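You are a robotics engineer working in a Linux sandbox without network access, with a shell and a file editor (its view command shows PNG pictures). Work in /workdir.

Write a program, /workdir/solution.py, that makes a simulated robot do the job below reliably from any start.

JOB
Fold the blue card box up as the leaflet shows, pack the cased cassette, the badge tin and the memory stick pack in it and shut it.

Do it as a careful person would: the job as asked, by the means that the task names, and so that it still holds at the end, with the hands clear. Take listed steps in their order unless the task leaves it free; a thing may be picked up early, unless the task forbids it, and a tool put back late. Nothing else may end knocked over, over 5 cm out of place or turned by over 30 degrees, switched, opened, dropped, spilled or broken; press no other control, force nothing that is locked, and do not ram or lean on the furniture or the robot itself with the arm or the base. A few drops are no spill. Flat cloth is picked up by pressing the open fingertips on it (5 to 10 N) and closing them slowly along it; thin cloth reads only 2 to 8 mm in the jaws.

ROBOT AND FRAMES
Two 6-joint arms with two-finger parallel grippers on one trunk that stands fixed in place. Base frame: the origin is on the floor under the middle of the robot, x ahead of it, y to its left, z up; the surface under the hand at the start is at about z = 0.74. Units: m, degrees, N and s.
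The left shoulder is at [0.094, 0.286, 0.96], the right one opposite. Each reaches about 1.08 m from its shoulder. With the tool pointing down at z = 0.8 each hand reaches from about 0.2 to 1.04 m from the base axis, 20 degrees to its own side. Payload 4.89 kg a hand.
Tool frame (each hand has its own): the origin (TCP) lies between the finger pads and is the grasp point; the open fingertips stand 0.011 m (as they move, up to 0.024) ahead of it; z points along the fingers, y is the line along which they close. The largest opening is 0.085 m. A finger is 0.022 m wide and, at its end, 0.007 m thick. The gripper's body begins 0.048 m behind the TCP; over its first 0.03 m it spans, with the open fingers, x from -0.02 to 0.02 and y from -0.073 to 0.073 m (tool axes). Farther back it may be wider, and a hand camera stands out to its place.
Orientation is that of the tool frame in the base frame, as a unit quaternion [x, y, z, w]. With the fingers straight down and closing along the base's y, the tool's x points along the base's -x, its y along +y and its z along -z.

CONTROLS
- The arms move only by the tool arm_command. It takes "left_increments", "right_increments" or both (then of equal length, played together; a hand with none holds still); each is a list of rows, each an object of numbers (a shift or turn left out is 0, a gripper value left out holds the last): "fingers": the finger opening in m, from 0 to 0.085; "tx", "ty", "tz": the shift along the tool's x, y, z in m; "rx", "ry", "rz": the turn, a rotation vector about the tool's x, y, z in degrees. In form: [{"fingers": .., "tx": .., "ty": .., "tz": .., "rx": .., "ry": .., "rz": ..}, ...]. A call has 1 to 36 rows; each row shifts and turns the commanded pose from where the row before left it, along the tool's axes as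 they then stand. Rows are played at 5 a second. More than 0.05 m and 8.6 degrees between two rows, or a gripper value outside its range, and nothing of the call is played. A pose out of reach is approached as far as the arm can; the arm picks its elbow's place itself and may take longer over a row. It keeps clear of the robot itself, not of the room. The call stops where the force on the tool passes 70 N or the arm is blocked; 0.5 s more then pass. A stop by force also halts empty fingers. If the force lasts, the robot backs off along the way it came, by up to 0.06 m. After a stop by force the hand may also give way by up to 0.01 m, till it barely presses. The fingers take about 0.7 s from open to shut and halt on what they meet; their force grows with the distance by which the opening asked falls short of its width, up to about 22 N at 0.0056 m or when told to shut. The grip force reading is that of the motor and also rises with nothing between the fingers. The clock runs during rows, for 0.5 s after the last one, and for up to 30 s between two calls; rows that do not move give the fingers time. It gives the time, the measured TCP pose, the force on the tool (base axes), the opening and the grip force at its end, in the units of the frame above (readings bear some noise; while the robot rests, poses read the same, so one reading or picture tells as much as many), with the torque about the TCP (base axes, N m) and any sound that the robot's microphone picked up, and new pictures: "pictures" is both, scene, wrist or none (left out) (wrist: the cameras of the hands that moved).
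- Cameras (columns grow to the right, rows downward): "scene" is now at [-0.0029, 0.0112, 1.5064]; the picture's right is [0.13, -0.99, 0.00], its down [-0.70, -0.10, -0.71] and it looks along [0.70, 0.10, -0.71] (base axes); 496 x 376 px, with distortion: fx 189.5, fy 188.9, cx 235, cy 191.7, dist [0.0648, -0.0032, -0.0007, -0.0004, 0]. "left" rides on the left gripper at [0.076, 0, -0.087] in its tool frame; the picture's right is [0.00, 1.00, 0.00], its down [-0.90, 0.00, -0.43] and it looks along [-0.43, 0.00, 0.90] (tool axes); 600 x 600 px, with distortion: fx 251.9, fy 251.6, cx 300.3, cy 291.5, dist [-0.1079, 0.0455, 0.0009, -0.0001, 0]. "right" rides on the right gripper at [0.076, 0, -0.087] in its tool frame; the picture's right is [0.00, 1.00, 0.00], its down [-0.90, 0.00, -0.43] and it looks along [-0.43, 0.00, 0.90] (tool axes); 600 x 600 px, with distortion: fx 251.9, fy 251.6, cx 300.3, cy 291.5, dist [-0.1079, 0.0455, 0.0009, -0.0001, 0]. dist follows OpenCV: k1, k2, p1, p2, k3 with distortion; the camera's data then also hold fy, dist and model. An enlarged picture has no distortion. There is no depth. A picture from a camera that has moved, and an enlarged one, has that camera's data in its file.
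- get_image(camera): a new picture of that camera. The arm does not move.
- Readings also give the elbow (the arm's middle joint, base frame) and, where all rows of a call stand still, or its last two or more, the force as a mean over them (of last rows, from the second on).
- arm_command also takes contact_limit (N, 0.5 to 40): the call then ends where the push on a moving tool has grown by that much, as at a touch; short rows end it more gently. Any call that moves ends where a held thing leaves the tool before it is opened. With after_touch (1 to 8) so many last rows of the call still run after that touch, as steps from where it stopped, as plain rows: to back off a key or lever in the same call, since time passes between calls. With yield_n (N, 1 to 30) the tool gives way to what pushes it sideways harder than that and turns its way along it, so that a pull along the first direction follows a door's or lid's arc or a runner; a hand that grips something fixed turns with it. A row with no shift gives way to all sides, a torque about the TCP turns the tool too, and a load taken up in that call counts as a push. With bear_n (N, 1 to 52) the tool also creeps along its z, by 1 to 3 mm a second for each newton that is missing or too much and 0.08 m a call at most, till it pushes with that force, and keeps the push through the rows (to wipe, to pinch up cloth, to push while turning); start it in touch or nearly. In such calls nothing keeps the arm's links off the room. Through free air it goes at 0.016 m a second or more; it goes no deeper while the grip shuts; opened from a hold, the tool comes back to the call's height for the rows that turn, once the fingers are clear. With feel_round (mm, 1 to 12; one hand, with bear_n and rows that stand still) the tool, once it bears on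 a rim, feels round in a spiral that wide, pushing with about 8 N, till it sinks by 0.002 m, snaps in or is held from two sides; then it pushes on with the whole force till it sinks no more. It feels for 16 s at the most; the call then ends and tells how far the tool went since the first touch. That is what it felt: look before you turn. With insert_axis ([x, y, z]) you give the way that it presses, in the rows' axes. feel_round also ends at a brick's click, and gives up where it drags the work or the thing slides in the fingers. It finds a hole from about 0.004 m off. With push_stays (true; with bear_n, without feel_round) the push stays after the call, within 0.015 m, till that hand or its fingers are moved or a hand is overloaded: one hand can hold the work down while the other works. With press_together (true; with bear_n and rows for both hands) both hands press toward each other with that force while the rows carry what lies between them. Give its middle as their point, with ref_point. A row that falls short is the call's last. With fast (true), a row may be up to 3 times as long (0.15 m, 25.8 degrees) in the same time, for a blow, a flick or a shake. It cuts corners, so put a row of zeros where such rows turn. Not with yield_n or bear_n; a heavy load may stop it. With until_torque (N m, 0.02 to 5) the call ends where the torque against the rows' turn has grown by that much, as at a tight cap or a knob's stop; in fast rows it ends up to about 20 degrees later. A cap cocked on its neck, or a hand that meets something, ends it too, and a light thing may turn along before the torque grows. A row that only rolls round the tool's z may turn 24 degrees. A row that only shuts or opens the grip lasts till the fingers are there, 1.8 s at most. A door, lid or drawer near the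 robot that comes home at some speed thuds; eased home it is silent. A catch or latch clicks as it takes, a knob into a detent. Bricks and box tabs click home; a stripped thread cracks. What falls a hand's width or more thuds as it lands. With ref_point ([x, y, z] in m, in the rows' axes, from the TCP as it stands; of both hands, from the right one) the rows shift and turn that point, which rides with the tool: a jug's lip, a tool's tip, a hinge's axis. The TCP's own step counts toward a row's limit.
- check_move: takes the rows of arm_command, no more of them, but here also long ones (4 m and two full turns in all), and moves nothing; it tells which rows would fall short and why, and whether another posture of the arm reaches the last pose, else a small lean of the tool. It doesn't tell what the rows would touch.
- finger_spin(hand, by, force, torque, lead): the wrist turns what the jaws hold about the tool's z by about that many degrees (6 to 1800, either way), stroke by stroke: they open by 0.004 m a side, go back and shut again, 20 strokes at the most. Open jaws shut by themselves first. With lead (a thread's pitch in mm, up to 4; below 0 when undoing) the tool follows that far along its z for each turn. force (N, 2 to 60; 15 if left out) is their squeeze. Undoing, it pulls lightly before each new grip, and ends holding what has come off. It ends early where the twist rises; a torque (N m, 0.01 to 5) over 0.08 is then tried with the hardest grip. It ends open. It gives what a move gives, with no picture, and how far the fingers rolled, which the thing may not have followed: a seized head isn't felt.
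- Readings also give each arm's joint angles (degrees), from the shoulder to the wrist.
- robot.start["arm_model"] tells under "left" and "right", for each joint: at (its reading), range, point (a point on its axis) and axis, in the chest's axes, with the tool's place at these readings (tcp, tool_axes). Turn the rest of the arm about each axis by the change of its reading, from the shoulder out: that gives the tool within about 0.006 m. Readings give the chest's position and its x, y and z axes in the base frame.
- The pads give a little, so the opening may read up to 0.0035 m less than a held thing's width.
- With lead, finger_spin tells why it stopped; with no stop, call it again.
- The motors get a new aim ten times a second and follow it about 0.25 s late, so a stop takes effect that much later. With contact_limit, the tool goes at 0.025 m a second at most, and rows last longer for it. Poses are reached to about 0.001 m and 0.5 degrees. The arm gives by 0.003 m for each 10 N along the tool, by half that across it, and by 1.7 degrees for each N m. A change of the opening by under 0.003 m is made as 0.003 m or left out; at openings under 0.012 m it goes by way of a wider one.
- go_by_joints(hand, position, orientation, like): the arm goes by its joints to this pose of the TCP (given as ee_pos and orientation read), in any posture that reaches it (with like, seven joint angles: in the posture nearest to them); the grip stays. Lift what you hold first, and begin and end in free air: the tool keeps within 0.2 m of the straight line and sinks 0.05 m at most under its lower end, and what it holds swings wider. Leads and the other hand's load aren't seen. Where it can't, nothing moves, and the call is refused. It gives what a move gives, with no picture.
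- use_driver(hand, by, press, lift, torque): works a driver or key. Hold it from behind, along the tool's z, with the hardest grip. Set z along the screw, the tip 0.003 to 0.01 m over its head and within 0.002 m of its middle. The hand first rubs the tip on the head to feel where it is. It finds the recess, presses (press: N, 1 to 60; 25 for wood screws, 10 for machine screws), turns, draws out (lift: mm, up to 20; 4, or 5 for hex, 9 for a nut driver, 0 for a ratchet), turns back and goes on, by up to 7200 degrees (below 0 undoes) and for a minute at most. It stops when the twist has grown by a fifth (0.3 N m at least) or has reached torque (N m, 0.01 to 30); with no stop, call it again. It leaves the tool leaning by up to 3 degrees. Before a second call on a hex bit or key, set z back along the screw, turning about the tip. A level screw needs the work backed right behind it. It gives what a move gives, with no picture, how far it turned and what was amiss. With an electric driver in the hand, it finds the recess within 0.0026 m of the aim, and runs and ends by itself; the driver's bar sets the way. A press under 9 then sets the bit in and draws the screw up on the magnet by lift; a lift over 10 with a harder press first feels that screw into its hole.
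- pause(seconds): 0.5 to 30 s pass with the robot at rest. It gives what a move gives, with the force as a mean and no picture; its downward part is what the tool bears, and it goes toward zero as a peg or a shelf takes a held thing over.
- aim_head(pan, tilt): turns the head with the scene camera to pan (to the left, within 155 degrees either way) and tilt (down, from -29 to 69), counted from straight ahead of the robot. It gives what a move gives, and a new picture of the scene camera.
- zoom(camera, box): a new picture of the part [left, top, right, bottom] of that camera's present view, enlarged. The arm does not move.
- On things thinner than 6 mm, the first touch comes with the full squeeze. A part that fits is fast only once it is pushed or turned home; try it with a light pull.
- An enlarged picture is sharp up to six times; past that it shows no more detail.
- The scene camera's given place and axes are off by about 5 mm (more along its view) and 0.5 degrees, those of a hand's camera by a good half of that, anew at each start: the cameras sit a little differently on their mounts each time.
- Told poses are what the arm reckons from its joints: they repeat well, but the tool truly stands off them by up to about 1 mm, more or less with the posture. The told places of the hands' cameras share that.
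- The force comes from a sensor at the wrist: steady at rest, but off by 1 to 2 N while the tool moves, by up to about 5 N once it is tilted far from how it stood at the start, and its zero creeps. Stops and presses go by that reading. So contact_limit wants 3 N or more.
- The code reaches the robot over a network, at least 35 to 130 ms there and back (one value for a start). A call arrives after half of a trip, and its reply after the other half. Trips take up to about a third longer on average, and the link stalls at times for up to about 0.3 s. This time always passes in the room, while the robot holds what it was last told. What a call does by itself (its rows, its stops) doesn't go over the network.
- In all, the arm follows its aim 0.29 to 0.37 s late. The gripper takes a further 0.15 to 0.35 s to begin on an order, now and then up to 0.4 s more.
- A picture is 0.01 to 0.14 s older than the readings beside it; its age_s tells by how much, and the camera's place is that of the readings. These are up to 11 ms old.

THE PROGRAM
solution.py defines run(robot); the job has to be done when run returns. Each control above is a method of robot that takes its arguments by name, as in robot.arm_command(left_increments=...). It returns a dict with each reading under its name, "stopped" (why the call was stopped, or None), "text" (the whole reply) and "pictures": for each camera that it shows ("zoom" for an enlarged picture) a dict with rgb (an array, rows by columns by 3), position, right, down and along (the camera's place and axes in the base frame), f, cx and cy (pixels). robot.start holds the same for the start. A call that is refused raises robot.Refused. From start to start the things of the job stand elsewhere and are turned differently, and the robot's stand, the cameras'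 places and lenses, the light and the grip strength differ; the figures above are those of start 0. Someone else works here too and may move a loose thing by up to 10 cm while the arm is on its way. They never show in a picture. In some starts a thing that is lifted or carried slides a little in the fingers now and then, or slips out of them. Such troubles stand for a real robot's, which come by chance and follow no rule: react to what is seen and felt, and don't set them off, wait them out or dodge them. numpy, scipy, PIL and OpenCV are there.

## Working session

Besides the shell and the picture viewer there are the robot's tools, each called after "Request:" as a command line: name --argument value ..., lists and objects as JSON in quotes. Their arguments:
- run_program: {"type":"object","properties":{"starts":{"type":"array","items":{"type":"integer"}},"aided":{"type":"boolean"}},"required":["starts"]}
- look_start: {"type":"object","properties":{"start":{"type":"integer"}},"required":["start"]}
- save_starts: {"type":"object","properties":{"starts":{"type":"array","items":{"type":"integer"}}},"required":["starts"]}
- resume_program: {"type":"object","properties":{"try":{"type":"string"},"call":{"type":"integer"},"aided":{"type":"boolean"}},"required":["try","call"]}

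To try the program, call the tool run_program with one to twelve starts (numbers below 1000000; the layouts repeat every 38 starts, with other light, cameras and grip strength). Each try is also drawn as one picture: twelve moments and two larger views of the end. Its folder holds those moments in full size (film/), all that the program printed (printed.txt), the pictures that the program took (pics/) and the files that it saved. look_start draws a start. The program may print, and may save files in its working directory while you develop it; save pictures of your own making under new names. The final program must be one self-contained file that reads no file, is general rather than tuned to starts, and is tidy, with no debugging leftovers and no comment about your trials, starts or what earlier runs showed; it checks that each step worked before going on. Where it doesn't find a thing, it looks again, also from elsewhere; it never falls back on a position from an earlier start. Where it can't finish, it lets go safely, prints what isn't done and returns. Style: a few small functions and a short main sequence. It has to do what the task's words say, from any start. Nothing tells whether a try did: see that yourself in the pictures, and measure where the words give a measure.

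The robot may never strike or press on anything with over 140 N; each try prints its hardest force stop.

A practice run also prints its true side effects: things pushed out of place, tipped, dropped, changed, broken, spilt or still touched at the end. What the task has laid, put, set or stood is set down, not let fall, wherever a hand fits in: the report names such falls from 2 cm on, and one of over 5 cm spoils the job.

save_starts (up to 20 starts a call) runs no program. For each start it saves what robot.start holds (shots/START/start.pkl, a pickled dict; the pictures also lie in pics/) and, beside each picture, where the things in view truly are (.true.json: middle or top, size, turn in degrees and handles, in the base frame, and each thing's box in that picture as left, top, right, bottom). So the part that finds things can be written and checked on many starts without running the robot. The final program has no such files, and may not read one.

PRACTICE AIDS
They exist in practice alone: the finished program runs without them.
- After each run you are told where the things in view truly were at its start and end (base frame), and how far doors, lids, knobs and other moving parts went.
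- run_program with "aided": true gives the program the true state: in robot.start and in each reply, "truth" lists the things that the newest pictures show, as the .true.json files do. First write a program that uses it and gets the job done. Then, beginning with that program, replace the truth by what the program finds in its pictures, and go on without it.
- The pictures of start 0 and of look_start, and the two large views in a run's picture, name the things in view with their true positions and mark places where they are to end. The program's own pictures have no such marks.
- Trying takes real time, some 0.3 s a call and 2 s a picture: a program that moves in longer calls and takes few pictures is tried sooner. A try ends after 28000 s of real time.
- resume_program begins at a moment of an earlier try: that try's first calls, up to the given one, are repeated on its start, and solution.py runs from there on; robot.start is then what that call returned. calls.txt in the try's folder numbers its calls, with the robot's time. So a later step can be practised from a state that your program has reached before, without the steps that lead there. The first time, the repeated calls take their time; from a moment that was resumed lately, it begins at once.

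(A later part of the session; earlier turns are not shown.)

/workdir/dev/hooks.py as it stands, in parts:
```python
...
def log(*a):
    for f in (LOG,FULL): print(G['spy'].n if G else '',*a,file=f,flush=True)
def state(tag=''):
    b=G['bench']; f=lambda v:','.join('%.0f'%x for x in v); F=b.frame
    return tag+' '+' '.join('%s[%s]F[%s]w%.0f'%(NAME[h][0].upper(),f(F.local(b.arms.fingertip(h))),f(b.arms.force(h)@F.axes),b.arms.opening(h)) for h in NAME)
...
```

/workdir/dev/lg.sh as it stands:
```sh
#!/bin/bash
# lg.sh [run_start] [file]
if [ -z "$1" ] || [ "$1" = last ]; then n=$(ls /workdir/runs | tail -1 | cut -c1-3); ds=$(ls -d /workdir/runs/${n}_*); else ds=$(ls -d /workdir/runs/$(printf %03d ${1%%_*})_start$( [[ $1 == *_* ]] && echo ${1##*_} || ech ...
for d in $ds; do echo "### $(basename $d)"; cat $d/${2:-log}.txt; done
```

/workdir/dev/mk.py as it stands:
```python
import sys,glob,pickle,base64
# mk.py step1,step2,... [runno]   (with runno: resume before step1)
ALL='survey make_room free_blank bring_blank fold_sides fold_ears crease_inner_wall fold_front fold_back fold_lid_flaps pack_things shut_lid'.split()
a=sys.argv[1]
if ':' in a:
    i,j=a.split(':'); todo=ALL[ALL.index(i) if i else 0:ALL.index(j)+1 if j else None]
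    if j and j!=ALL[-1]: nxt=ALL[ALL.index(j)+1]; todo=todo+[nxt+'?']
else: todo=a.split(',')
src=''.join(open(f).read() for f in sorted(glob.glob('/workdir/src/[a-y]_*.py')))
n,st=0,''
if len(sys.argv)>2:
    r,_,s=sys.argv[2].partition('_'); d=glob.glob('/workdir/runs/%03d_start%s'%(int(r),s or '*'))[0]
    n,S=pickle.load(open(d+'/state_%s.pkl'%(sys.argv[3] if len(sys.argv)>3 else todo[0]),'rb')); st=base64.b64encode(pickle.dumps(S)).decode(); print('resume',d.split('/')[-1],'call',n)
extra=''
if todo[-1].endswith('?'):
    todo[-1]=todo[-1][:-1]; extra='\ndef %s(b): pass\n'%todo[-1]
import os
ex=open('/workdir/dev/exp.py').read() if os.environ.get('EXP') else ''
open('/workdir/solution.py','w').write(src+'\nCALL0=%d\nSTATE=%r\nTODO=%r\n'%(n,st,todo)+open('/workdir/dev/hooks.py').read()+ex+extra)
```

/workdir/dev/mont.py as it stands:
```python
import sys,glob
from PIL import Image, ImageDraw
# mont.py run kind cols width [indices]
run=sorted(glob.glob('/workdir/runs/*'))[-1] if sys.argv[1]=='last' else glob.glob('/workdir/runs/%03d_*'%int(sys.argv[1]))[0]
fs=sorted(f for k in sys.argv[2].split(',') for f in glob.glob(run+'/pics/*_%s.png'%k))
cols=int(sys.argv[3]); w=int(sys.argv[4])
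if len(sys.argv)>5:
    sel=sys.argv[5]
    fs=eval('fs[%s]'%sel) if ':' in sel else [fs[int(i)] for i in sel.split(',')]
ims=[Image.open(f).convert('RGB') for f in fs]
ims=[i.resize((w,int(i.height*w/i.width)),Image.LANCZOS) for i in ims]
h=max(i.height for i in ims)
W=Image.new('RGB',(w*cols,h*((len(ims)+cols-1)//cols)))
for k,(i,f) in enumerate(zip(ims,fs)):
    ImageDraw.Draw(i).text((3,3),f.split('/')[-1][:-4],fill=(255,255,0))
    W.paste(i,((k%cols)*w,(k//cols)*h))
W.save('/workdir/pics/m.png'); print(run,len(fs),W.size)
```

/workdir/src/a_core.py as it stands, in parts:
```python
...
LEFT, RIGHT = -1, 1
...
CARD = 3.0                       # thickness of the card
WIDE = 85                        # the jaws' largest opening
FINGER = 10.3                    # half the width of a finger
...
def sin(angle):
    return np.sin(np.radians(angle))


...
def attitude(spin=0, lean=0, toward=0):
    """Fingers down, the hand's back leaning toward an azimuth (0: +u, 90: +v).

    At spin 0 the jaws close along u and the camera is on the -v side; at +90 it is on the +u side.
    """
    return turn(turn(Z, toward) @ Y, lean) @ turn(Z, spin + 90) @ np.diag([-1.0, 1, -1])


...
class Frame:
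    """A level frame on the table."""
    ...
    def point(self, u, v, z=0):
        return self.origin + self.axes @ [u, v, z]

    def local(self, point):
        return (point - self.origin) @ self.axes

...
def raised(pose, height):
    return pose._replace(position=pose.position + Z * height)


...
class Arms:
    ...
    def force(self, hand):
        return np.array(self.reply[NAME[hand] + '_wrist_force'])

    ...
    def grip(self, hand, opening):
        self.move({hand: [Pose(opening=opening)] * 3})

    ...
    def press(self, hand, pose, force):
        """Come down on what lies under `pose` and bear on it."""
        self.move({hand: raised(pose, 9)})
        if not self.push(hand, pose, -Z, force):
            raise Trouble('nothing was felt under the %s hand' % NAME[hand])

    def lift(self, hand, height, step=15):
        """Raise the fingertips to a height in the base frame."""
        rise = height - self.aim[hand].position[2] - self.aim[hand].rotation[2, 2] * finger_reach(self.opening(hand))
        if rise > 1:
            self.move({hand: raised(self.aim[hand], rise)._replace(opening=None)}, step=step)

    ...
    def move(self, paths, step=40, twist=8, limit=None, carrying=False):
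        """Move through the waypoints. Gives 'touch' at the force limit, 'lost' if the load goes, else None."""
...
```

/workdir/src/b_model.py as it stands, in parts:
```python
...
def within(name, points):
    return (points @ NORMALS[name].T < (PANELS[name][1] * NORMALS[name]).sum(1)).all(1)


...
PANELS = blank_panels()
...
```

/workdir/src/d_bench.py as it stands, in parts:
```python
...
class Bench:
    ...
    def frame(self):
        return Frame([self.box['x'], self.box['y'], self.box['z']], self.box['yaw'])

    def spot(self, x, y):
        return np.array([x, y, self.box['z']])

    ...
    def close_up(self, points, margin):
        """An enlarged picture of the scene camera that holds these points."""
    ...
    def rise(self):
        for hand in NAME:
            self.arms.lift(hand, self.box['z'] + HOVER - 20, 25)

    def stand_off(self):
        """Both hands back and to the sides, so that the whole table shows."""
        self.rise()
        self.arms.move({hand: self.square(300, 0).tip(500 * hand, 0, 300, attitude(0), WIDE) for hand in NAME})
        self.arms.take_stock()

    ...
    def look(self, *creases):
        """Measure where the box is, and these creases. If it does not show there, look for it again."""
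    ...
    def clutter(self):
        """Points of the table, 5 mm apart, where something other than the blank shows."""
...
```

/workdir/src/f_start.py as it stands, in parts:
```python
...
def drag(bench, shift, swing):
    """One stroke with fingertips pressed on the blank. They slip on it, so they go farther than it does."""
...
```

```bash
cd /workdir; dev/lg.sh last | cut -c1-200; python3 dev/mont.py last zoom 3 480 "1:"
```

```text
### 040_start13
90 == free_blank t=0
92 look 0.71 710.9,-218.2,-191.5 T(710,-218,168,0)
94 shirt None ([0.71, -0.218, 0.742], 168.0)
108 pressed L[-10,45,4]F[6,-3,37]w64 R[-75,328,9]F[3,-1,32]w54
109 shirt (array([ 718., -559.,  757.]), array([ 662., -583.,  699., -537.,  730., -592.,  722., -412.,  762., -513.])) ([0.711, -0.218, 0.741], 168.0)
110 pull20 L[-7,33,3]F[-2,15,34]w65 R[-75,328,9]F[4,-2,33]w54
111 pull40 L[-2,7,-13]F[-1,3,11]w66 R[-75,328,9]F[5,-2,33]w54
112 pull60 L[2,-13,-13]F[-2,1,10]w68 R[-75,328,9]F[5,-2,33]w54
113 shirt (array([ 718., -558.,  757.]), array([ 662., -583.,  699., -537.,  730., -592.,  721., -405.,  761., -511.])) ([0.712, -0.205, 0.741], 168.0)
114 pull80 L[6,-31,-13]F[-1,5,10]w67 R[-75,328,9]F[4,-2,33]w54
115 pull100 L[11,-51,-13]F[-2,6,10]w68 R[-75,328,9]F[5,-2,33]w54
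116 pull120 L[14,-70,-13]F[-1,6,11]w68 R[-75,328,9]F[5,-2,33]w54
117 shirt (array([ 718., -558.,  757.]), array([ 662., -583.,  699., -537.,  730., -592.,  721., -404.,  761., -511.])) ([0.712, -0.205, 0.741], 168.0)
118 pull140 L[18,-89,-14]F[-2,6,10]w68 R[-75,328,9]F[5,-2,33]w54
119 pull160 L[22,-110,-14]F[-2,6,10]w68 R[-75,328,9]F[4,-2,33]w54
120 pull180 L[27,-129,-14]F[-1,6,10]w68 R[-75,328,9]F[5,-2,33]w54
121 shirt (array([ 718., -557.,  757.]), array([ 662., -583.,  699., -536.,  730., -592.,  721., -404.,  761., -511.])) ([0.712, -0.204, 0.742], 168.0)
122   STOP stopped in row 4 (left hand): the held thing left the tool; the commanded pose is now the 
123 pull200 L[30,-149,-16]F[-1,2,11]w66 R[-75,329,1]F[2,-1,22]w58
124   STOP stopped in row 3 (left hand): the held thing left the tool; the commanded pose is now the 
126   STOP stopped in row 6 (right hand): the held thing left the tool; the commanded pose is now the
129 shirt None ([0.713, -0.209, 0.742], 169.0)
129 done t=251
/workdir/runs/040_start13 6 (1440, 724)
```

View /workdir/pics/m.png

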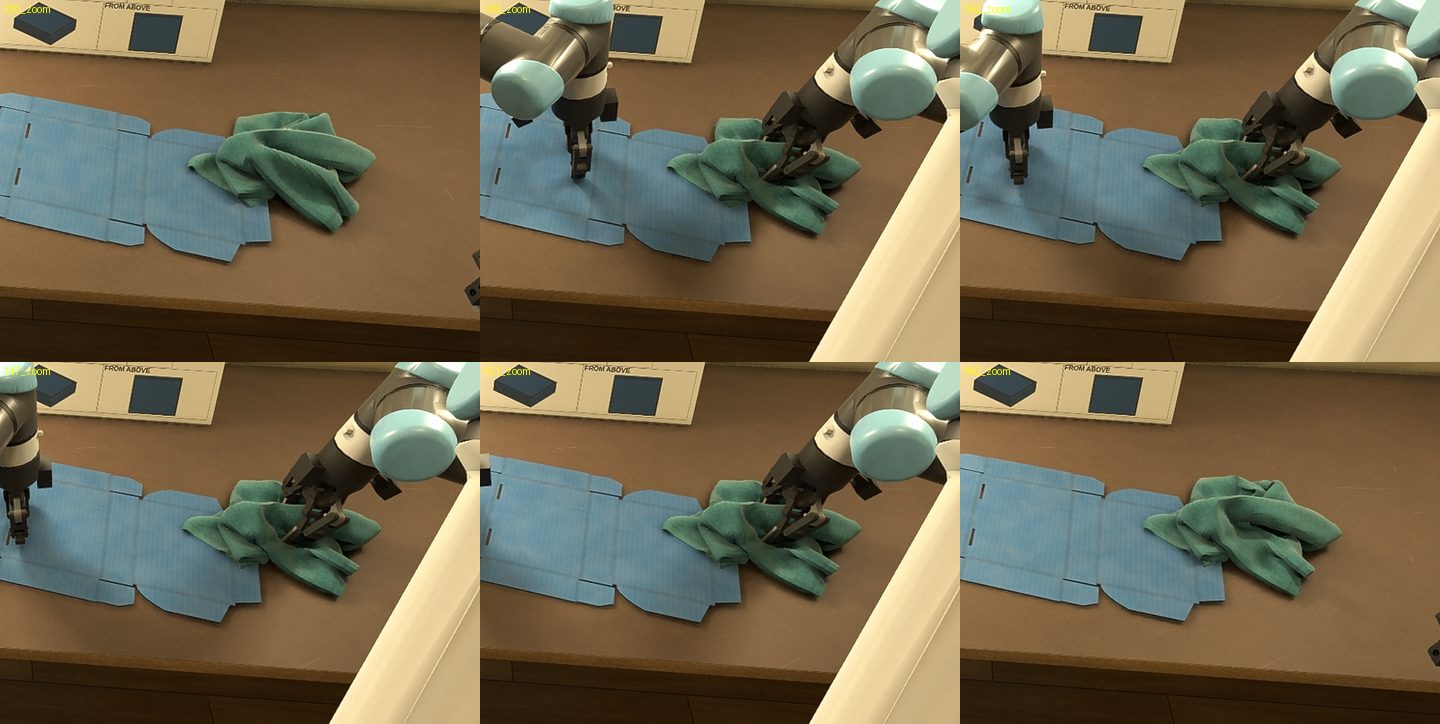

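```bash
cd /workdir; cat > dev/exp.py <<'E'
def shirt(b):
    b.close_up([b.spot(550,-750),b.spot(900,-250)],10); t=G['spy'].T.get('teal t-shirt'); x=G['spy'].T.get('blue card box')
    log('shirt',t and (np.array(t['centre'])*1000,np.array(t['own_corners']+[t['neck']])[:,:2].ravel()*1000),x and (x['centre'],x['yaw']))
def free_blank(bench):
    arms=bench.arms
    bench.look(); bench.stand_off()
    points = np.array([bench.spot(x, y) for x, y in bench.clutter()])
    covered = points[np.any([within(name, bench.frame.local(points)) for name in PANELS], 0)]
    tip=covered[covered[:,1]>covered[:,1].max()-25].mean(0); log(len(covered),tip)
    corner = Frame(tip, -90)
    held=attitude(90,10,0)
    pinch = corner.tip(8, 0, CARD + 1, held, 70, 0)
    hold=Frame(bench.frame.point(0,70),-90).tip(0,0,CARD+FINGER*sin(20),attitude(-90,20,180),WIDE)
    arms.move({RIGHT: [raised(pinch, 120), raised(pinch, 45)],LEFT:raised(hold,60)})
    arms.press(LEFT,hold,35)
    arms.move({RIGHT: raised(pinch,-3)}, step=5)
    arms.grip(RIGHT, 0); log(state('pinched')); shirt(bench)
    for u in range(20,161,20):
        r=arms.move({RIGHT: corner.tip(u, 0, min(6+u/3,30), held)}, step=3)
        log(state('pull%d'%u))
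        if np.linalg.norm(arms.force(RIGHT))>40: break
        if u%40==0: shirt(bench)
    arms.lift(LEFT,800)
    drag(bench,Y*150,0); log(state('dragged')); shirt(bench)
    arms.move({RIGHT: [corner.tip(0,0,30,held),corner.tip(0,0,12,held)]},step=8); arms.grip(RIGHT,WIDE); bench.rise(); shirt(bench)
E
EXP=1 python3 dev/mk.py free_blank 36 bring_blank
```

```text
resume 036_start13 call 90
```

Request:
resume_program --try "036_start13" --call 90 --aided true

```text
start 13: the program ran to its end; ended at 251 s after 36 calls; force stops 0; side effects: merch tee was pushed out of place; picture: runs/041_start13/film.png
truly, at the start (base frame, m): blue card box middle [0.71, -0.218, 0.742], turned 168.0 degrees; cased cassette middle [0.746, 0.009, 0.775], turned 5.0 degrees; blue card box inside top [0.71, -0.22, 0.743], turned 168.0 degrees; badge tin middle [0.646, 0.147, 0.749], turned -53.0 degrees; memory stick pack middle [0.881, 0.025, 0.748], turned -119.0 degrees; cover nut middle [0.704, 0.34, 0.855], turned -90.0 degrees; head cover middle [0.704, 0.34, 0.827], turned -90.0 degrees; tape echo mix knob middle [0.65, 0.256, 0.778], turned to 135.0 degrees (shut 0.0, open 270.0); blue card box right lid wing middle [0.564, -0.388, 0.743], turned to -0.0 degrees (shut 90.0, open 0.0); blue card box right back ear middle [0.574, -0.29, 0.742], turned to -0.0 degrees (shut 90.0, open 0.0); tape echo repeat knob middle [0.65, 0.298, 0.778], turned to 135.0 degrees (shut 0.0, open 270.0); blue card box lid middle [0.671, -0.407, 0.743], turned to 0.3 degrees (shut 90.0, open 0.0); tape echo time knob middle [0.65, 0.34, 0.778], turned to 135.0 degrees (shut 0.0, open 270.0); blue card box back wall middle [0.69, -0.315, 0.742], turned to 0.4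 degrees (shut 90.0, open 0.0); blue card box right side middle [0.593, -0.194, 0.742], turned to -0.0 degrees (shut 90.0, open 0.0); tape echo middle [0.739, 0.34, 0.8], turned -90.0 degrees
truly, at the end (base frame, m): blue card box middle [0.787, -0.319, 0.742], turned 150.0 degrees; cased cassette middle [0.539, 0.38, 0.775], turned 0.0 degrees; blue card box inside top [0.786, -0.321, 0.743], turned 150.0 degrees; badge tin middle [0.54, 0.29, 0.749], turned -53.0 degrees; memory stick pack middle [0.541, 0.199, 0.748], turned 180.0 degrees; blue card box lid middle [0.691, -0.487, 0.745], turned to 1.5 degrees (shut 90.0, open 0.0); blue card box back wall middle [0.738, -0.406, 0.742], turned to 0.9 degrees (shut 90.0, open 0.0); blue card box left lid wing middle [0.785, -0.544, 0.745], turned to -0.0 degrees (shut 90.0, open 0.0); blue card box left back ear middle [0.841, -0.464, 0.742], turned to 0.8 degrees (shut 90.0, open 0.0); blue card box right lid wing middle [0.595, -0.436, 0.745], turned to -0.0 degrees (shut 90.0, open 0.0); blue card box right back ear middle [0.635, -0.346, 0.742], turned to 0.9 degrees (shut 90.0, open 0.0); blue card box lid flap middle [0.647, -0.565, 0.748], turned to -2.0 degrees (shut 90.0, open 0.0); teal t-shirt middle [0.71, -0.607, 0.764], its own corners (two of the hem, then the upper outer ends) [[0.651, -0.615, 0.747], [0.666, -0.598, 0.745], [0.74, -0.651, 0.741], [0.734, -0.564, 0.75]], the middle of its top edge [0.75, -0.598, 0.745], 23% lying open; blue card box right front ear middle [0.734, -0.172, 0.742], turned to 0.6 degrees (shut 90.0, open 0.0); blue card box left side middle [0.89, -0.378, 0.742], turned to 0.7 degrees (shut 90.0, open 0.0); blue card box right side middle [0.683, -0.26, 0.742], turned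 to 0.5 degrees (shut 90.0, open 0.0)
truly, parts that move: tape echo mix knob turns from 0 (shut) to 270 (open) degrees: 135 at the start, 135 to 135 on the way, 135 at the end; blue card box right lid wing turns from 90 (shut) to 0 (open) degrees: -0 at the start, -0 to -0 on the way, -0 at the end; blue card box right back ear turns from 90 (shut) to 0 (open) degrees: -0 at the start, -0 to 1.4 on the way, 0.9 at the end; tape echo repeat knob turns from 0 (shut) to 270 (open) degrees: 135 at the start, 135 to 135 on the way, 135 at the end; blue card box lid turns from 90 (shut) to 0 (open) degrees: 0.3 at the start, -0.6 to 1.7 on the way, 1.5 at the end; tape echo time knob turns from 0 (shut) to 270 (open) degrees: 135 at the start, 135 to 135 on the way, 135 at the end; blue card box back wall turns from 90 (shut) to 0 (open) degrees: 0.4 at the start, 0.4 to 4.7 on the way, 0.9 at the end; blue card box right side turns from 90 (shut) to 0 (open) degrees: -0 at the start, -0 to 0.5 on the way, 0.5 at the end
```

```bash
cd /workdir; dev/lg.sh last | cut -c1-200; python3 dev/mont.py last zoom 3 480 "2,3,4,5,-2,-1"
```

```text
### 041_start13
90 == free_blank t=0
92 look 0.71 710.9,-218.1,-191.5 T(710,-218,168,0)
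94 264 [ 722.4 -442.2  739.7]
102 pinched L[0,67,6]F[3,-2,34]w86 R[-56,223,8]F[4,1,17]w6
103 shirt (array([ 726., -557.,  766.]), array([ 670., -580.,  696., -534.,  734., -591.,  719., -414.,  764., -520.])) ([0.71, -0.218, 0.741], 168.0)
104 pull20 L[-0,67,6]F[5,-2,35]w86 R[-58,234,13]F[1,-1,0]w6
105 pull40 L[-0,68,6]F[4,-2,34]w86 R[-63,253,19]F[1,-3,-0]w6
106 shirt (array([ 725., -568.,  768.]), array([ 669., -583.,  697., -536.,  734., -591.,  726., -443.,  764., -521.])) ([0.71, -0.218, 0.741], 168.0)
107 pull60 L[-0,68,6]F[3,-2,34]w86 R[-67,271,26]F[2,-8,-1]w5
108 pull80 L[-1,71,7]F[-2,9,33]w86 R[-68,284,28]F[5,-22,-3]w5
109 shirt (array([ 722., -579.,  769.]), array([ 666., -589.,  697., -541.,  734., -592.,  722., -474.,  757., -522.])) ([0.712, -0.222, 0.741], 167.0)
110 pull100 L[-1,73,7]F[-3,15,31]w87 R[-73,302,28]F[6,-25,-3]w4
111 pull120 L[-1,73,6]F[-3,12,30]w87 R[-79,331,30]F[1,-2,0]w4
112 shirt (array([ 723., -597.,  766.]), array([ 665., -600.,  696., -551.,  734., -595.,  731., -498.,  756., -528.])) ([0.715, -0.239, 0.741], 166.0)
113 pull140 L[-2,72,6]F[-3,11,31]w87 R[-83,351,30]F[0,-2,0]w4
114 pull160 L[-2,72,6]F[-2,10,31]w87 R[-87,370,29]F[1,-4,0]w4
115 shirt (array([ 723., -608.,  765.]), array([ 669., -604.,  697., -553.,  735., -596.,  732., -496.,  758., -529.])) ([0.715, -0.238, 0.741], 166.0)
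116   STOP stopped in row 4 (left hand): the held thing left the tool; the commanded pose is now the 
120 dragged L[10,-55,3]F[-2,6,10]w40 R[-116,521,31]F[-1,-1,0]w4
121 shirt (array([ 733., -648.,  765.]), array([ 677., -637.,  691., -622.,  751., -641.,  751., -565.,  769., -594.])) ([0.724, -0.314, 0.741], 168.0)
126 shirt (array([ 710., -607.,  764.]), array([ 651., -615.,  666., -598.,  740., -651.,  734., -564.,  750., -598.])) ([0.787, -0.319, 0.742], 150.0)
126 done t=251
/workdir/runs/041_start13 6 (1440, 724)
```

View /workdir/pics/m.png

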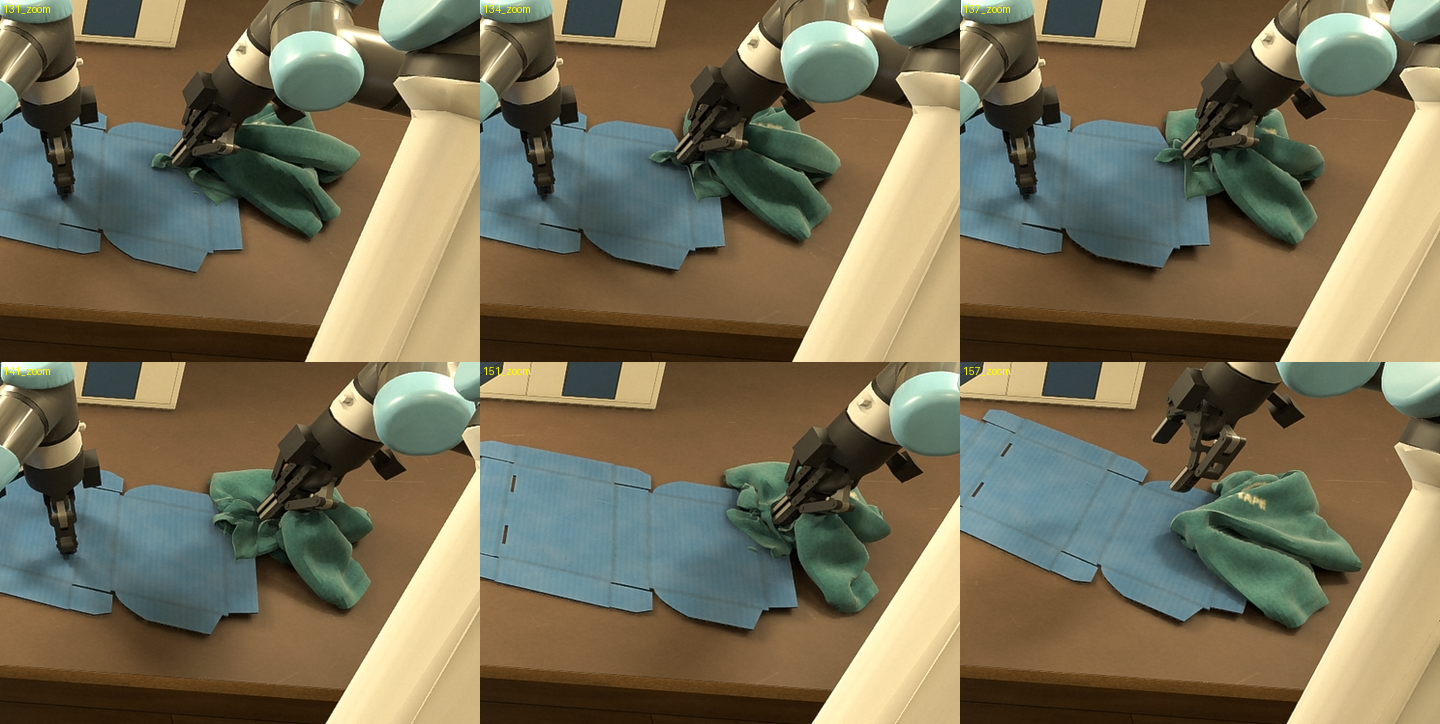

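```bash
cd /workdir; cp dev/exp.py dev/exp_shirt.py; python3 dev/mk.py survey,make_room,bring_blank,fold_sides,fold_ears,stop
```

```text
(no output)
```

Request:
run_program --starts '[1,8,10]' --aided true

```text
start 1: the program ran to its end; ended at 731 s after 373 calls; force stops 0; side effects: none; picture: runs/042_start1/film.png
truly, at the start (base frame, m): blue card box middle [0.652, -0.135, 0.741], turned 103.0 degrees; cased cassette middle [0.726, 0.155, 0.775], turned 18.0 degrees; blue card box inside top [0.65, -0.136, 0.743], turned 103.0 degrees; badge tin middle [0.518, 0.165, 0.749], turned 70.0 degrees; memory stick pack middle [0.603, 0.105, 0.748], turned 70.0 degrees; cover nut middle [0.654, 0.39, 0.855], turned -90.0 degrees; head cover middle [0.654, 0.39, 0.827], turned -90.0 degrees; tape echo mix knob middle [0.6, 0.306, 0.778], turned to 135.0 degrees (shut 0.0, open 270.0); tape echo repeat knob middle [0.6, 0.348, 0.778], turned to 135.0 degrees (shut 0.0, open 270.0); tape echo time knob middle [0.6, 0.39, 0.778], turned to 135.0 degrees (shut 0.0, open 270.0); tape echo middle [0.689, 0.39, 0.8], turned -90.0 degrees; blue card box left lid wing middle [0.486, -0.286, 0.741], turned to 0.0 degrees (shut 90.0, open 0.0); blue card box lid middle [0.464, -0.179, 0.741], turned to -0.0 degrees (shut 90.0, open 0.0); blue card box left back ear middle [0.583, -0.274, 0.741], turned to 0.0 degrees (shut 90.0, open 0.0); blue card box back wall middle [0.555, -0.158, 0.741], turned to -0.0 degrees (shut 90.0, open 0.0); blue card box lid flap middle [0.377, -0.2, 0.741], turned to -0.0 degrees (shut 90.0, open 0.0)
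truly, at the end (base frame, m): blue card box middle [0.557, -0.118, 0.741], turned -90.0 degrees; cased cassette middle [0.489, 0.391, 0.775], turned 0.0 degrees; blue card box inside top [0.559, -0.118, 0.743], turned -90.0 degrees; badge tin middle [0.489, 0.302, 0.749], turned 70.0 degrees; memory stick pack middle [0.489, 0.21, 0.748], turned 0.0 degrees; blue card box left side middle [0.558, -0.02, 0.764], turned to 85.9 degrees (shut 90.0, open 0.0); blue card box right side middle [0.556, -0.216, 0.764], turned to 85.7 degrees (shut 90.0, open 0.0); teal t-shirt middle [0.675, -0.508, 0.766], its own corners (two of the hem, then the upper outer ends) [[0.62, -0.531, 0.746], [0.645, -0.484, 0.742], [0.684, -0.542, 0.741], [0.673, -0.362, 0.747]], the middle of its top edge [0.714, -0.47, 0.742], 20% lying open; blue card box left back ear middle [0.629, -0.046, 0.766], turned to 92.5 degrees (shut 90.0, open 0.0); blue card box left front ear middle [0.484, -0.048, 0.766], turned to 89.7 degrees (shut 90.0, open 0.0); blue card box right back ear middle [0.632, -0.191, 0.766], turned to 85.8 degrees (shut 90.0, open 0.0); blue card box right front ear middle [0.483, -0.187, 0.766], turned to 89.0 degrees (shut 90.0, open 0.0); cover nut middle [0.654, 0.39, 0.855], turned -90.0 degrees; head cover middle [0.654, 0.39, 0.827], turned -90.0 degrees; blue card box right lid wing middle [0.752, -0.228, 0.742], turned to 1.2 degrees (shut 90.0, open 0.0); blue card box left lid wing middle [0.754, -0.01, 0.742], turned to 0.4 degrees (shut 90.0, open 0.0)
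truly, parts that move: tape echo mix knob turns from 0 (shut) to 270 (open) degrees: 135 at the start, 135 to 135 on the way, 135 at the end; tape echo repeat knob turns from 0 (shut) to 270 (open) degrees: 135 at the start, 135 to 135 on the way, 135 at the end; tape echo time knob turns from 0 (shut) to 270 (open) degrees: 135 at the start, 135 to 135 on the way, 135 at the end; blue card box left lid wing turns from 90 (shut) to 0 (open) degrees: 0 at the start, 0 to 0.5 on the way, 0.4 at the end; blue card box lid turns from 90 (shut) to 0 (open) degrees: -0 at the start, -0.1 to 0.1 on the way, -0.1 at the end; blue card box left back ear turns from 90 (shut) to 0 (open) degrees: 0 at the start, -21.1 to 157.1 on the way, 92.5 at the end; blue card box back wall turns from 90 (shut) to 0 (open) degrees: -0 at the start, -0.1 to 0.1 on the way, 0 at the end; blue card box lid flap turns from 90 (shut) to 0 (open) degrees: -0 at the start, -0 to 0.6 on the way, 0.6 at the end

start 8: the program ran to its end; ended at 889 s after 461 calls; force stops 0; side effects: none; picture: runs/042_start8/film.png
truly, at the start (base frame, m): blue card box middle [0.696, 0.012, 0.742], turned -172.0 degrees; cased cassette middle [0.873, 0.161, 0.775], turned -17.0 degrees; blue card box inside top [0.697, 0.01, 0.743], turned -172.0 degrees; badge tin middle [0.582, 0.261, 0.749], turned -68.0 degrees; memory stick pack middle [0.758, 0.257, 0.748], turned -137.0 degrees; blue card box lid middle [0.723, -0.18, 0.742], turned to 0.6 degrees (shut 90.0, open 0.0); blue card box right lid wing middle [0.616, -0.198, 0.742], turned to -0.0 degrees (shut 90.0, open 0.0); blue card box lid flap middle [0.736, -0.268, 0.743], turned to 0.1 degrees (shut 90.0, open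 0.0); blue card box back wall middle [0.71, -0.087, 0.742], turned to 0.1 degrees (shut 90.0, open 0.0); blue card box right back ear middle [0.592, -0.103, 0.741], turned to 0.0 degrees (shut 90.0, open 0.0); blue card box left lid wing middle [0.832, -0.167, 0.742], turned to -0.0 degrees (shut 90.0, open 0.0); blue card box left back ear middle [0.828, -0.069, 0.741], turned to 0.0 degrees (shut 90.0, open 0.0); blue card box right side middle [0.578, -0.005, 0.742], turned to 0.0 degrees (shut 90.0, open 0.0); teal t-shirt middle [0.775, -0.408, 0.766], its own corners (two of the hem, then the upper outer ends) [[0.72, -0.431, 0.746], [0.745, -0.384, 0.742], [0.784, -0.442, 0.741], [0.771, -0.262, 0.749]], the middle of its top edge [0.814, -0.37, 0.742], 20% lying open; blue card box left side middle [0.814, 0.028, 0.742], turned to 0.0 degrees (shut 90.0, open 0.0); cover nut middle [0.754, 0.49, 0.855], turned -90.0 degrees
truly, at the end (base frame, m): blue card box middle [0.658, -0.094, 0.742], turned -90.0 degrees; cased cassette middle [0.589, 0.476, 0.775], turned 0.0 degrees; blue card box inside top [0.66, -0.094, 0.743], turned -90.0 degrees; badge tin middle [0.589, 0.387, 0.749], turned -68.0 degrees; memory stick pack middle [0.588, 0.298, 0.748], turned -180.0 degrees; teal t-shirt middle [0.776, -0.405, 0.766], its own corners (two of the hem, then the upper outer ends) [[0.72, -0.427, 0.745], [0.744, -0.385, 0.742], [0.784, -0.441, 0.741], [0.792, -0.258, 0.75]], the middle of its top edge [0.817, -0.369, 0.742], 20% lying open; blue card box left side middle [0.658, 0.005, 0.764], turned to 84.6 degrees (shut 90.0, open 0.0); blue card box right side middle [0.658, -0.192, 0.764], turned to 86.0 degrees (shut 90.0, open 0.0); blue card box left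 back ear middle [0.731, -0.021, 0.766], turned to 91.8 degrees (shut 90.0, open 0.0); blue card box left front ear middle [0.587, -0.023, 0.767], turned to 92.8 degrees (shut 90.0, open 0.0); blue card box right back ear middle [0.732, -0.166, 0.766], turned to 87.8 degrees (shut 90.0, open 0.0); blue card box right front ear middle [0.583, -0.163, 0.766], turned to 86.1 degrees (shut 90.0, open 0.0); blue card box left lid wing middle [0.855, 0.015, 0.742], turned to 0.5 degrees (shut 90.0, open 0.0); blue card box right lid wing middle [0.854, -0.203, 0.742], turned to 0.6 degrees (shut 90.0, open 0.0); blue card box front wall middle [0.559, -0.094, 0.742], turned to 0.1 degrees (shut 90.0, open 0.0); blue card box back wall middle [0.758, -0.094, 0.742], turned to 0.0 degrees (shut 90.0, open 0.0)
truly, parts that move: blue card box lid turns from 90 (shut) to 0 (open) degrees: 0.6 at the start, -0.1 to 0.6 on the way, -0.1 at the end; blue card box right lid wing turns from 90 (shut) to 0 (open) degrees: -0 at the start, -0 to 0.9 on the way, 0.6 at the end; blue card box lid flap turns from 90 (shut) to 0 (open) degrees: 0.1 at the start, 0.1 to 3.2 on the way, 1 at the end; blue card box back wall turns from 90 (shut) to 0 (open) degrees: 0.1 at the start, -0.1 to 0.1 on the way, 0 at the end; blue card box right back ear turns from 90 (shut) to 0 (open) degrees: 0 at the start, -21.9 to 157.7 on the way, 87.8 at the end; blue card box left lid wing turns from 90 (shut) to 0 (open) degrees: -0 at the start, -0 to 0.7 on the way, 0.5 at the end; blue card box left back ear turns from 90 (shut) to 0 (open) degrees: 0 at the start, -14.7 to 156.9 on the way, 91.8 at the end; blue card box right side turns from 90 (shut) to 0 (open) degrees: 0 at the start, 0 to 143.9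 on the way, 86 at the end

start 10: the program ran to its end; ended at 777 s after 375 calls; force stops 0; side effects: merch tee was pushed out of place; picture: runs/042_start10/film.png
truly, at the start (base frame, m): blue card box middle [0.644, -0.154, 0.742], turned -171.0 degrees; cased cassette middle [0.753, 0.019, 0.775], turned -26.0 degrees; blue card box inside top [0.644, -0.156, 0.743], turned -171.0 degrees; badge tin middle [0.546, 0.116, 0.749], turned -11.0 degrees; memory stick pack middle [0.674, 0.127, 0.748], turned -12.0 degrees; cover nut middle [0.654, 0.34, 0.855], turned -90.0 degrees; head cover middle [0.654, 0.34, 0.827], turned -90.0 degrees; tape echo mix knob middle [0.6, 0.256, 0.778], turned to 135.0 degrees (shut 0.0, open 270.0); tape echo repeat knob middle [0.6, 0.298, 0.778], turned to 135.0 degrees (shut 0.0, open 270.0); blue card box back wall middle [0.659, -0.252, 0.742], turned to 0.3 degrees (shut 90.0, open 0.0); tape echo time knob middle [0.6, 0.34, 0.778], turned to 135.0 degrees (shut 0.0, open 270.0); blue card box lid middle [0.673, -0.345, 0.743], turned to 0.8 degrees (shut 90.0, open 0.0); blue card box right back ear middle [0.541, -0.27, 0.742], turned to 0.0 degrees (shut 90.0, open 0.0); blue card box right lid wing middle [0.566, -0.365, 0.743], turned to -0.0 degrees (shut 90.0, open 0.0); tape echo middle [0.689, 0.34, 0.8], turned -90.0 degrees; blue card box left back ear middle [0.776, -0.234, 0.742], turned to 0.0 degrees (shut 90.0, open 0.0)
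truly, at the end (base frame, m): blue card box middle [0.556, -0.117, 0.741], turned -91.0 degrees; cased cassette middle [0.49, 0.381, 0.775], turned 0.0 degrees; blue card box inside top [0.558, -0.117, 0.743], turned -91.0 degrees; badge tin middle [0.491, 0.29, 0.749], turned -11.0 degrees; memory stick pack middle [0.49, 0.2, 0.748], turned 1.0 degrees; tape echo mix knob middle [0.6, 0.256, 0.778], turned to 135.0 degrees (shut 0.0, open 270.0); tape echo repeat knob middle [0.6, 0.298, 0.778], turned to 135.0 degrees (shut 0.0, open 270.0); blue card box left side middle [0.558, -0.018, 0.764], turned to 85.3 degrees (shut 90.0, open 0.0); cover nut middle [0.654, 0.34, 0.855], turned -90.0 degrees; blue card box right side middle [0.555, -0.215, 0.764], turned to 86.5 degrees (shut 90.0, open 0.0); head cover middle [0.654, 0.34, 0.827], turned -90.0 degrees; tape echo time knob middle [0.6, 0.34, 0.778], turned to 135.0 degrees (shut 0.0, open 270.0); blue card box left front ear middle [0.485, -0.045, 0.766], turned to 90.6 degrees (shut 90.0, open 0.0); teal t-shirt middle [0.754, -0.394, 0.761], its own corners (two of the hem, then the upper outer ends) [[0.667, -0.441, 0.746], [0.704, -0.413, 0.742], [0.728, -0.478, 0.741], [0.82, -0.164, 0.752]], the middle of its top edge [0.813, -0.37, 0.742], 31% lying open; blue card box left back ear middle [0.63, -0.045, 0.766], turned to 91.6 degrees (shut 90.0, open 0.0); blue card box right back ear middle [0.63, -0.191, 0.765], turned to 86.5 degrees (shut 90.0, open 0.0)
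truly, parts that move: tape echo mix knob turns from 0 (shut) to 270 (open) degrees: 135 at the start, 135 to 135 on the way, 135 at the end; tape echo repeat knob turns from 0 (shut) to 270 (open) degrees: 135 at the start, 135 to 135 on the way, 135 at the end; blue card box back wall turns from 90 (shut) to 0 (open) degrees: 0.3 at the start, -0.1 to 0.4 on the way, 0.3 at the end; tape echo time knob turns from 0 (shut) to 270 (open) degrees: 135 at the start, 135 to 135 on the way, 135 at the end; blue card box lid turns from 90 (shut) to 0 (open) degrees: 0.8 at the start, 0.3 to 0.8 on the way, 0.6 at the end; blue card box right back ear turns from 90 (shut) to 0 (open) degrees: 0 at the start, -23.9 to 154.9 on the way, 86.5 at the end; blue card box right lid wing turns from 90 (shut) to 0 (open) degrees: -0 at the start, -0 to 0.2 on the way, 0.1 at the end; blue card box left back ear turns from 90 (shut) to 0 (open) degrees: 0 at the start, -18.5 to 156.2 on the way, 91.6 at the end
```

```bash
cd /workdir; dev/lg.sh last | grep -v "held thing left" | cut -c1-150 | grep -v "above\|pick"
```

```text
### 042_start1
0 == survey t=0
5 look 0.92 646.6,-146.8,-257.3 T(652,-135,103,0)
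11 look 0.91 646.8,-146.8,-257.3 T(652,-135,103,0)
20 calibrated 651.4,-135.4,-256.7 T(652,-135,103,0) [-6.2 -7.1  2.8 -2.7 -2.8 -4.5] [-0.1  3.1 -3.5  2.  -2.1 -0.5] z 739.7
22 edge 420.0
23 == make_room t=40
25 look 0.94 651.4,-135.3,-256.7 T(652,-135,103,0)
78 look 0.93 651.5,-135.3,-256.7 T(652,-135,103,0)
90 == bring_blank t=174
92 look 0.94 651.4,-135.3,-256.7 T(652,-135,103,0)
100 look 0.93 681.7,-83.3,-255.4 T(682,-83,105,0)
110 look 0.88 678.2,-72.2,-238.9 T(679,-72,121,0)
120 look 0.84 674.0,-58.2,-224.2 T(675,-58,136,0)
131 look 0.81 670.7,-44.7,-210.6 T(671,-45,149,0)
142 look 0.80 654.4,-40.2,-199.1 T(655,-40,161,0)
152 look 0.80 640.7,-35.6,-187.2 T(641,-36,173,0)
163 look 0.80 636.0,-38.7,-175.5 T(636,-39,-175,0)
173 look 0.80 629.4,-35.8,-163.3 T(630,-36,-163,0)
182 look 0.80 620.7,-34.3,-153.7 T(621,-35,-154,0)
193 look 0.84 612.8,-37.1,-144.0 T(613,-37,-144,0)
203 look 0.83 604.9,-45.4,-134.9 T(605,-46,-135,0)
212 look 0.90 590.8,-54.5,-124.9 T(591,-55,-125,0)
221 look 0.91 577.5,-68.1,-113.5 T(578,-68,-113,0)
230 look 0.92 565.6,-85.7,-100.2 T(566,-86,-100,0)
240 look 0.91 563.0,-96.3,-96.1 T(563,-96,-96,0)
250 look 0.91 560.9,-101.4,-94.5 T(561,-101,-94,0)
260 look 0.92 559.5,-104.6,-93.5 T(560,-104,-93,0)
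262 look 0.91 559.5,-104.5,-93.5 T(560,-104,-93,0)
271 calibrated 560.2,-104.5,-93.5 T(560,-104,-93,0) [-5.4 -4.6  4.3 -0.9 -3.  -4.4] [ 0.3  2.4 -3.4  0.4 -2.7 -0.3] z 739.7
271 == fold_sides t=483
292 look 0.92 561.3,-104.0,-93.4 T(561,-104,-93,0) rs=85/85 rfe=-9/-8 rbe=-9/-8
299 look 0.92 555.0,-116.5,-90.2 T(555,-116,-90,0)
318 look 0.72 555.7,-117.5,-90.3 T(556,-117,-90,0) ls=100/85 lfe=-2/-9 lbe=1/-9
318 == fold_ears t=597
332 look 0.72 556.1,-117.7,-90.3 T(556,-117,-90,0) ls=100/85 lfe=-2/-9 lbe=1/-9 rs=86/86 rfe=90/91
345 look 0.71 556.4,-118.0,-90.3 T(556,-118,-90,0) ls=100/85 lfe=-2/-9 lbe=1/-9 rs=86/86 rbe=94/91
360 look 0.89 556.5,-118.2,-90.4 T(557,-118,-90,0) ls=85/86 lfe=88/90 lbe=1/-9 rbe=94/87
373 look 0.87 556.8,-118.3,-90.4 T(557,-118,-90,0) ls=86/86 lbe=96/92 rbe=94/86
373 == stop t=731
373 done t=731
### 042_start10
0 == survey t=0
5 look 0.71 639.1,-157.1,-171.2 T(644,-154,-171,0)
11 look 0.71 639.0,-157.2,-171.2 T(644,-154,-171,0)
20 calibrated 643.8,-154.4,-171.4 T(644,-154,-171,0) [ 2.7 -3.2 -1.   1.1 -3.1  2.8] [-0.8  0.2 -2.5  2.3  0.2  7.7] z 740.2
22 edge 420.0
23 == make_room t=42
25 look 0.75 643.8,-154.4,-171.4 T(644,-154,-171,0)
78 look 0.75 643.7,-154.6,-171.4 T(644,-154,-171,0)
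90 == bring_blank t=182
92 look 0.75 643.7,-154.5,-171.4 T(644,-154,-171,0)
100 look 0.76 620.0,-53.3,-169.1 T(619,-53,-169,0)
111 look 0.77 612.2,-57.2,-151.8 T(611,-57,-152,0)
122 look 0.79 599.3,-55.7,-140.9 T(598,-56,-141,0)
133 look 0.81 596.0,-56.2,-133.4 T(595,-57,-133,0)
142 look 0.83 589.2,-57.1,-125.9 T(588,-57,-126,0)
153 look 0.81 575.7,-70.9,-113.8 T(575,-71,-114,0)
164 look 0.82 564.7,-86.3,-100.2 T(564,-87,-100,0)
174 look 0.81 561.0,-95.4,-96.7 T(560,-96,-97,0)
183 look 0.82 559.8,-99.8,-95.9 T(559,-100,-96,0)
194 look 0.81 559.3,-101.3,-95.1 T(558,-101,-95,0)
203 look 0.81 557.6,-106.0,-94.0 T(557,-106,-94,0)
205 look 0.81 557.7,-106.0,-94.0 T(557,-106,-94,0)
214 calibrated 556.8,-105.9,-93.8 T(557,-106,-94,0) [ 0.6 -9.2 -1.7 -3.3 -2.2  0.5] [ 0.3 -0.8 -2.4  0.5 -0.8  5. ] z 740.2
214 == fold_sides t=390
234 look 0.85 557.7,-105.4,-93.8 T(557,-106,-94,0) rs=86/86 rfe=-11 rbe=-10/-10
241 look 0.85 554.1,-116.2,-91.1 T(554,-117,-91,0)
248 look 0.85 553.9,-116.8,-90.8 T(554,-117,-91,0)
268 look 0.85 555.1,-117.5,-91.0 T(555,-118,-91,0) ls=-0/0 lfe=-1/0 lbe=-1/0
289 look 0.85 556.1,-118.8,-91.0 T(556,-119,-91,0) ls=0/0 lfe=-1/0 lbe=-0/0
311 look 0.81 557.2,-120.0,-91.1 T(557,-120,-91,0) ls=95/85 lfe=-1/-7 lbe=0/-7
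318 look 0.81 554.8,-116.2,-91.0 T(555,-117,-91,0) ls=95/85 lfe=-1/-7 lbe=0/-7
318 == fold_ears t=644
332 look 0.82 555.3,-116.6,-90.9 T(555,-117,-91,0) ls=95/85 lfe=-1/-7 lbe=0/-7 rs=87/86 rfe=90
347 look 0.81 555.2,-116.3,-91.0 T(555,-117,-91,0) ls=95/85 lfe=-1/-7 lbe=0/-7 rs=87/86 rbe=95/91
361 look 0.82 555.8,-116.3,-91.1 T(556,-117,-91,0) ls=85/85 lfe=90/91 lbe=0/-7 rbe=95/86
375 look 0.79 556.2,-116.4,-91.0 T(556,-117,-91,0) ls=85/85 lbe=96/92 rbe=95/86
375 == stop t=777
375 done t=777
### 042_start8
0 == survey t=0
5 look 0.75 701.2,22.2,-172.1 T(696,12,-172,0)
11 look 0.72 701.9,22.0,-172.1 T(696,12,-172,0)
20 calibrated 695.9,10.9,-172.3 T(696,12,-172,0) [ 4.3 -0.3 -2.6 -3.1  3.4  0.7] [-0.5  0.2 -0.8  0.2  1.   4.6] z 739.1
22 edge 520.0
23 == make_room t=43
25 look 0.79 696.0,10.9,-172.3 T(696,12,-172,0)
78 look 0.79 695.9,10.9,-172.3 T(696,12,-172,0)
90 == bring_blank t=180
92 look 0.79 695.9,11.0,-172.3 T(696,12,-172,0)
102 look 0.81 696.7,41.8,-154.9 T(697,42,-154,0)
113 look 0.81 696.4,40.0,-144.9 T(697,40,-144,0)
123 look 0.86 696.4,35.3,-134.8 T(697,36,-134,0)
132 look 0.87 695.4,20.4,-126.4 T(696,21,-126,0)
140 look 0.86 674.2,-24.6,-124.5 T(675,-24,-124,0)
150 look 0.91 668.7,-27.7,-115.4 T(670,-27,-115,0)
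159 look 0.91 667.4,-37.9,-105.8 T(668,-38,-106,0)
170 look 0.91 668.8,-50.8,-102.4 T(670,-50,-102,0)
180 look 0.91 668.7,-54.3,-101.4 T(670,-54,-101,0)
190 look 0.91 667.7,-57.8,-100.5 T(669,-57,-100,0)
200 look 0.91 666.4,-59.1,-99.9 T(667,-59,-100,0)
209 look 0.91 666.1,-60.4,-99.5 T(667,-60,-99,0)
219 look 0.91 665.6,-62.2,-99.0 T(666,-62,-99,0)
228 look 0.91 665.2,-63.6,-98.7 T(666,-63,-98,0)
239 look 0.91 664.1,-63.3,-98.2 T(665,-63,-98,0)
249 look 0.91 663.8,-65.5,-97.7 T(665,-65,-97,0)
258 look 0.91 663.3,-68.0,-97.1 T(664,-67,-97,0)
267 look 0.91 662.7,-69.3,-96.7 T(664,-69,-96,0)
278 look 0.91 662.3,-71.3,-96.2 T(663,-71,-96,0)
287 look 0.91 661.8,-72.1,-96.0 T(663,-72,-96,0)
297 look 0.91 661.4,-73.4,-95.5 T(662,-73,-95,0)
306 look 0.91 660.8,-74.3,-95.2 T(662,-74,-95,0)
316 look 0.91 660.7,-75.8,-94.8 T(662,-75,-94,0)
326 look 0.91 659.6,-76.2,-94.5 T(661,-76,-94,0)
335 look 0.91 659.6,-77.3,-94.2 T(661,-77,-94,0)
346 look 0.90 659.6,-77.9,-94.0 T(660,-77,-94,0)
348 look 0.91 659.5,-77.8,-94.0 T(660,-77,-94,0)
357 calibrated 659.9,-77.7,-94.0 T(660,-77,-94,0) [ 2.2 -0.1 -3.2 -2.9  4.4 -0.3] [ 0.  -1.1 -1.  -2.3  0.4  3.3] z 739.1
357 == fold_sides t=629
378 look 0.90 661.1,-77.0,-93.9 T(661,-77,-94,0) rs=86/86 rfe=-10/-9 rbe=-8/-9
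385 look 0.90 654.8,-91.5,-90.2 T(655,-91,-90,0)
406 look 0.73 656.2,-93.4,-90.3 T(657,-93,-90,0) ls=100/84 lfe=-1/-1 lbe=-3/-1
406 == fold_ears t=752
420 look 0.74 656.5,-93.3,-90.4 T(657,-93,-90,0) ls=100/84 rs=85/86 rfe=87/89
435 look 0.74 657.1,-93.7,-90.4 T(658,-94,-90,0) ls=100/84 rs=86/86 rbe=96/92
448 look 0.87 657.5,-93.9,-90.4 T(658,-94,-90,0) ls=85/84 lfe=92/93 rbe=96/88
461 look 0.85 657.6,-93.8,-90.4 T(658,-94,-90,0) ls=85/85 lbe=95/92 rbe=96/88
461 == stop t=889
461 done t=889
```

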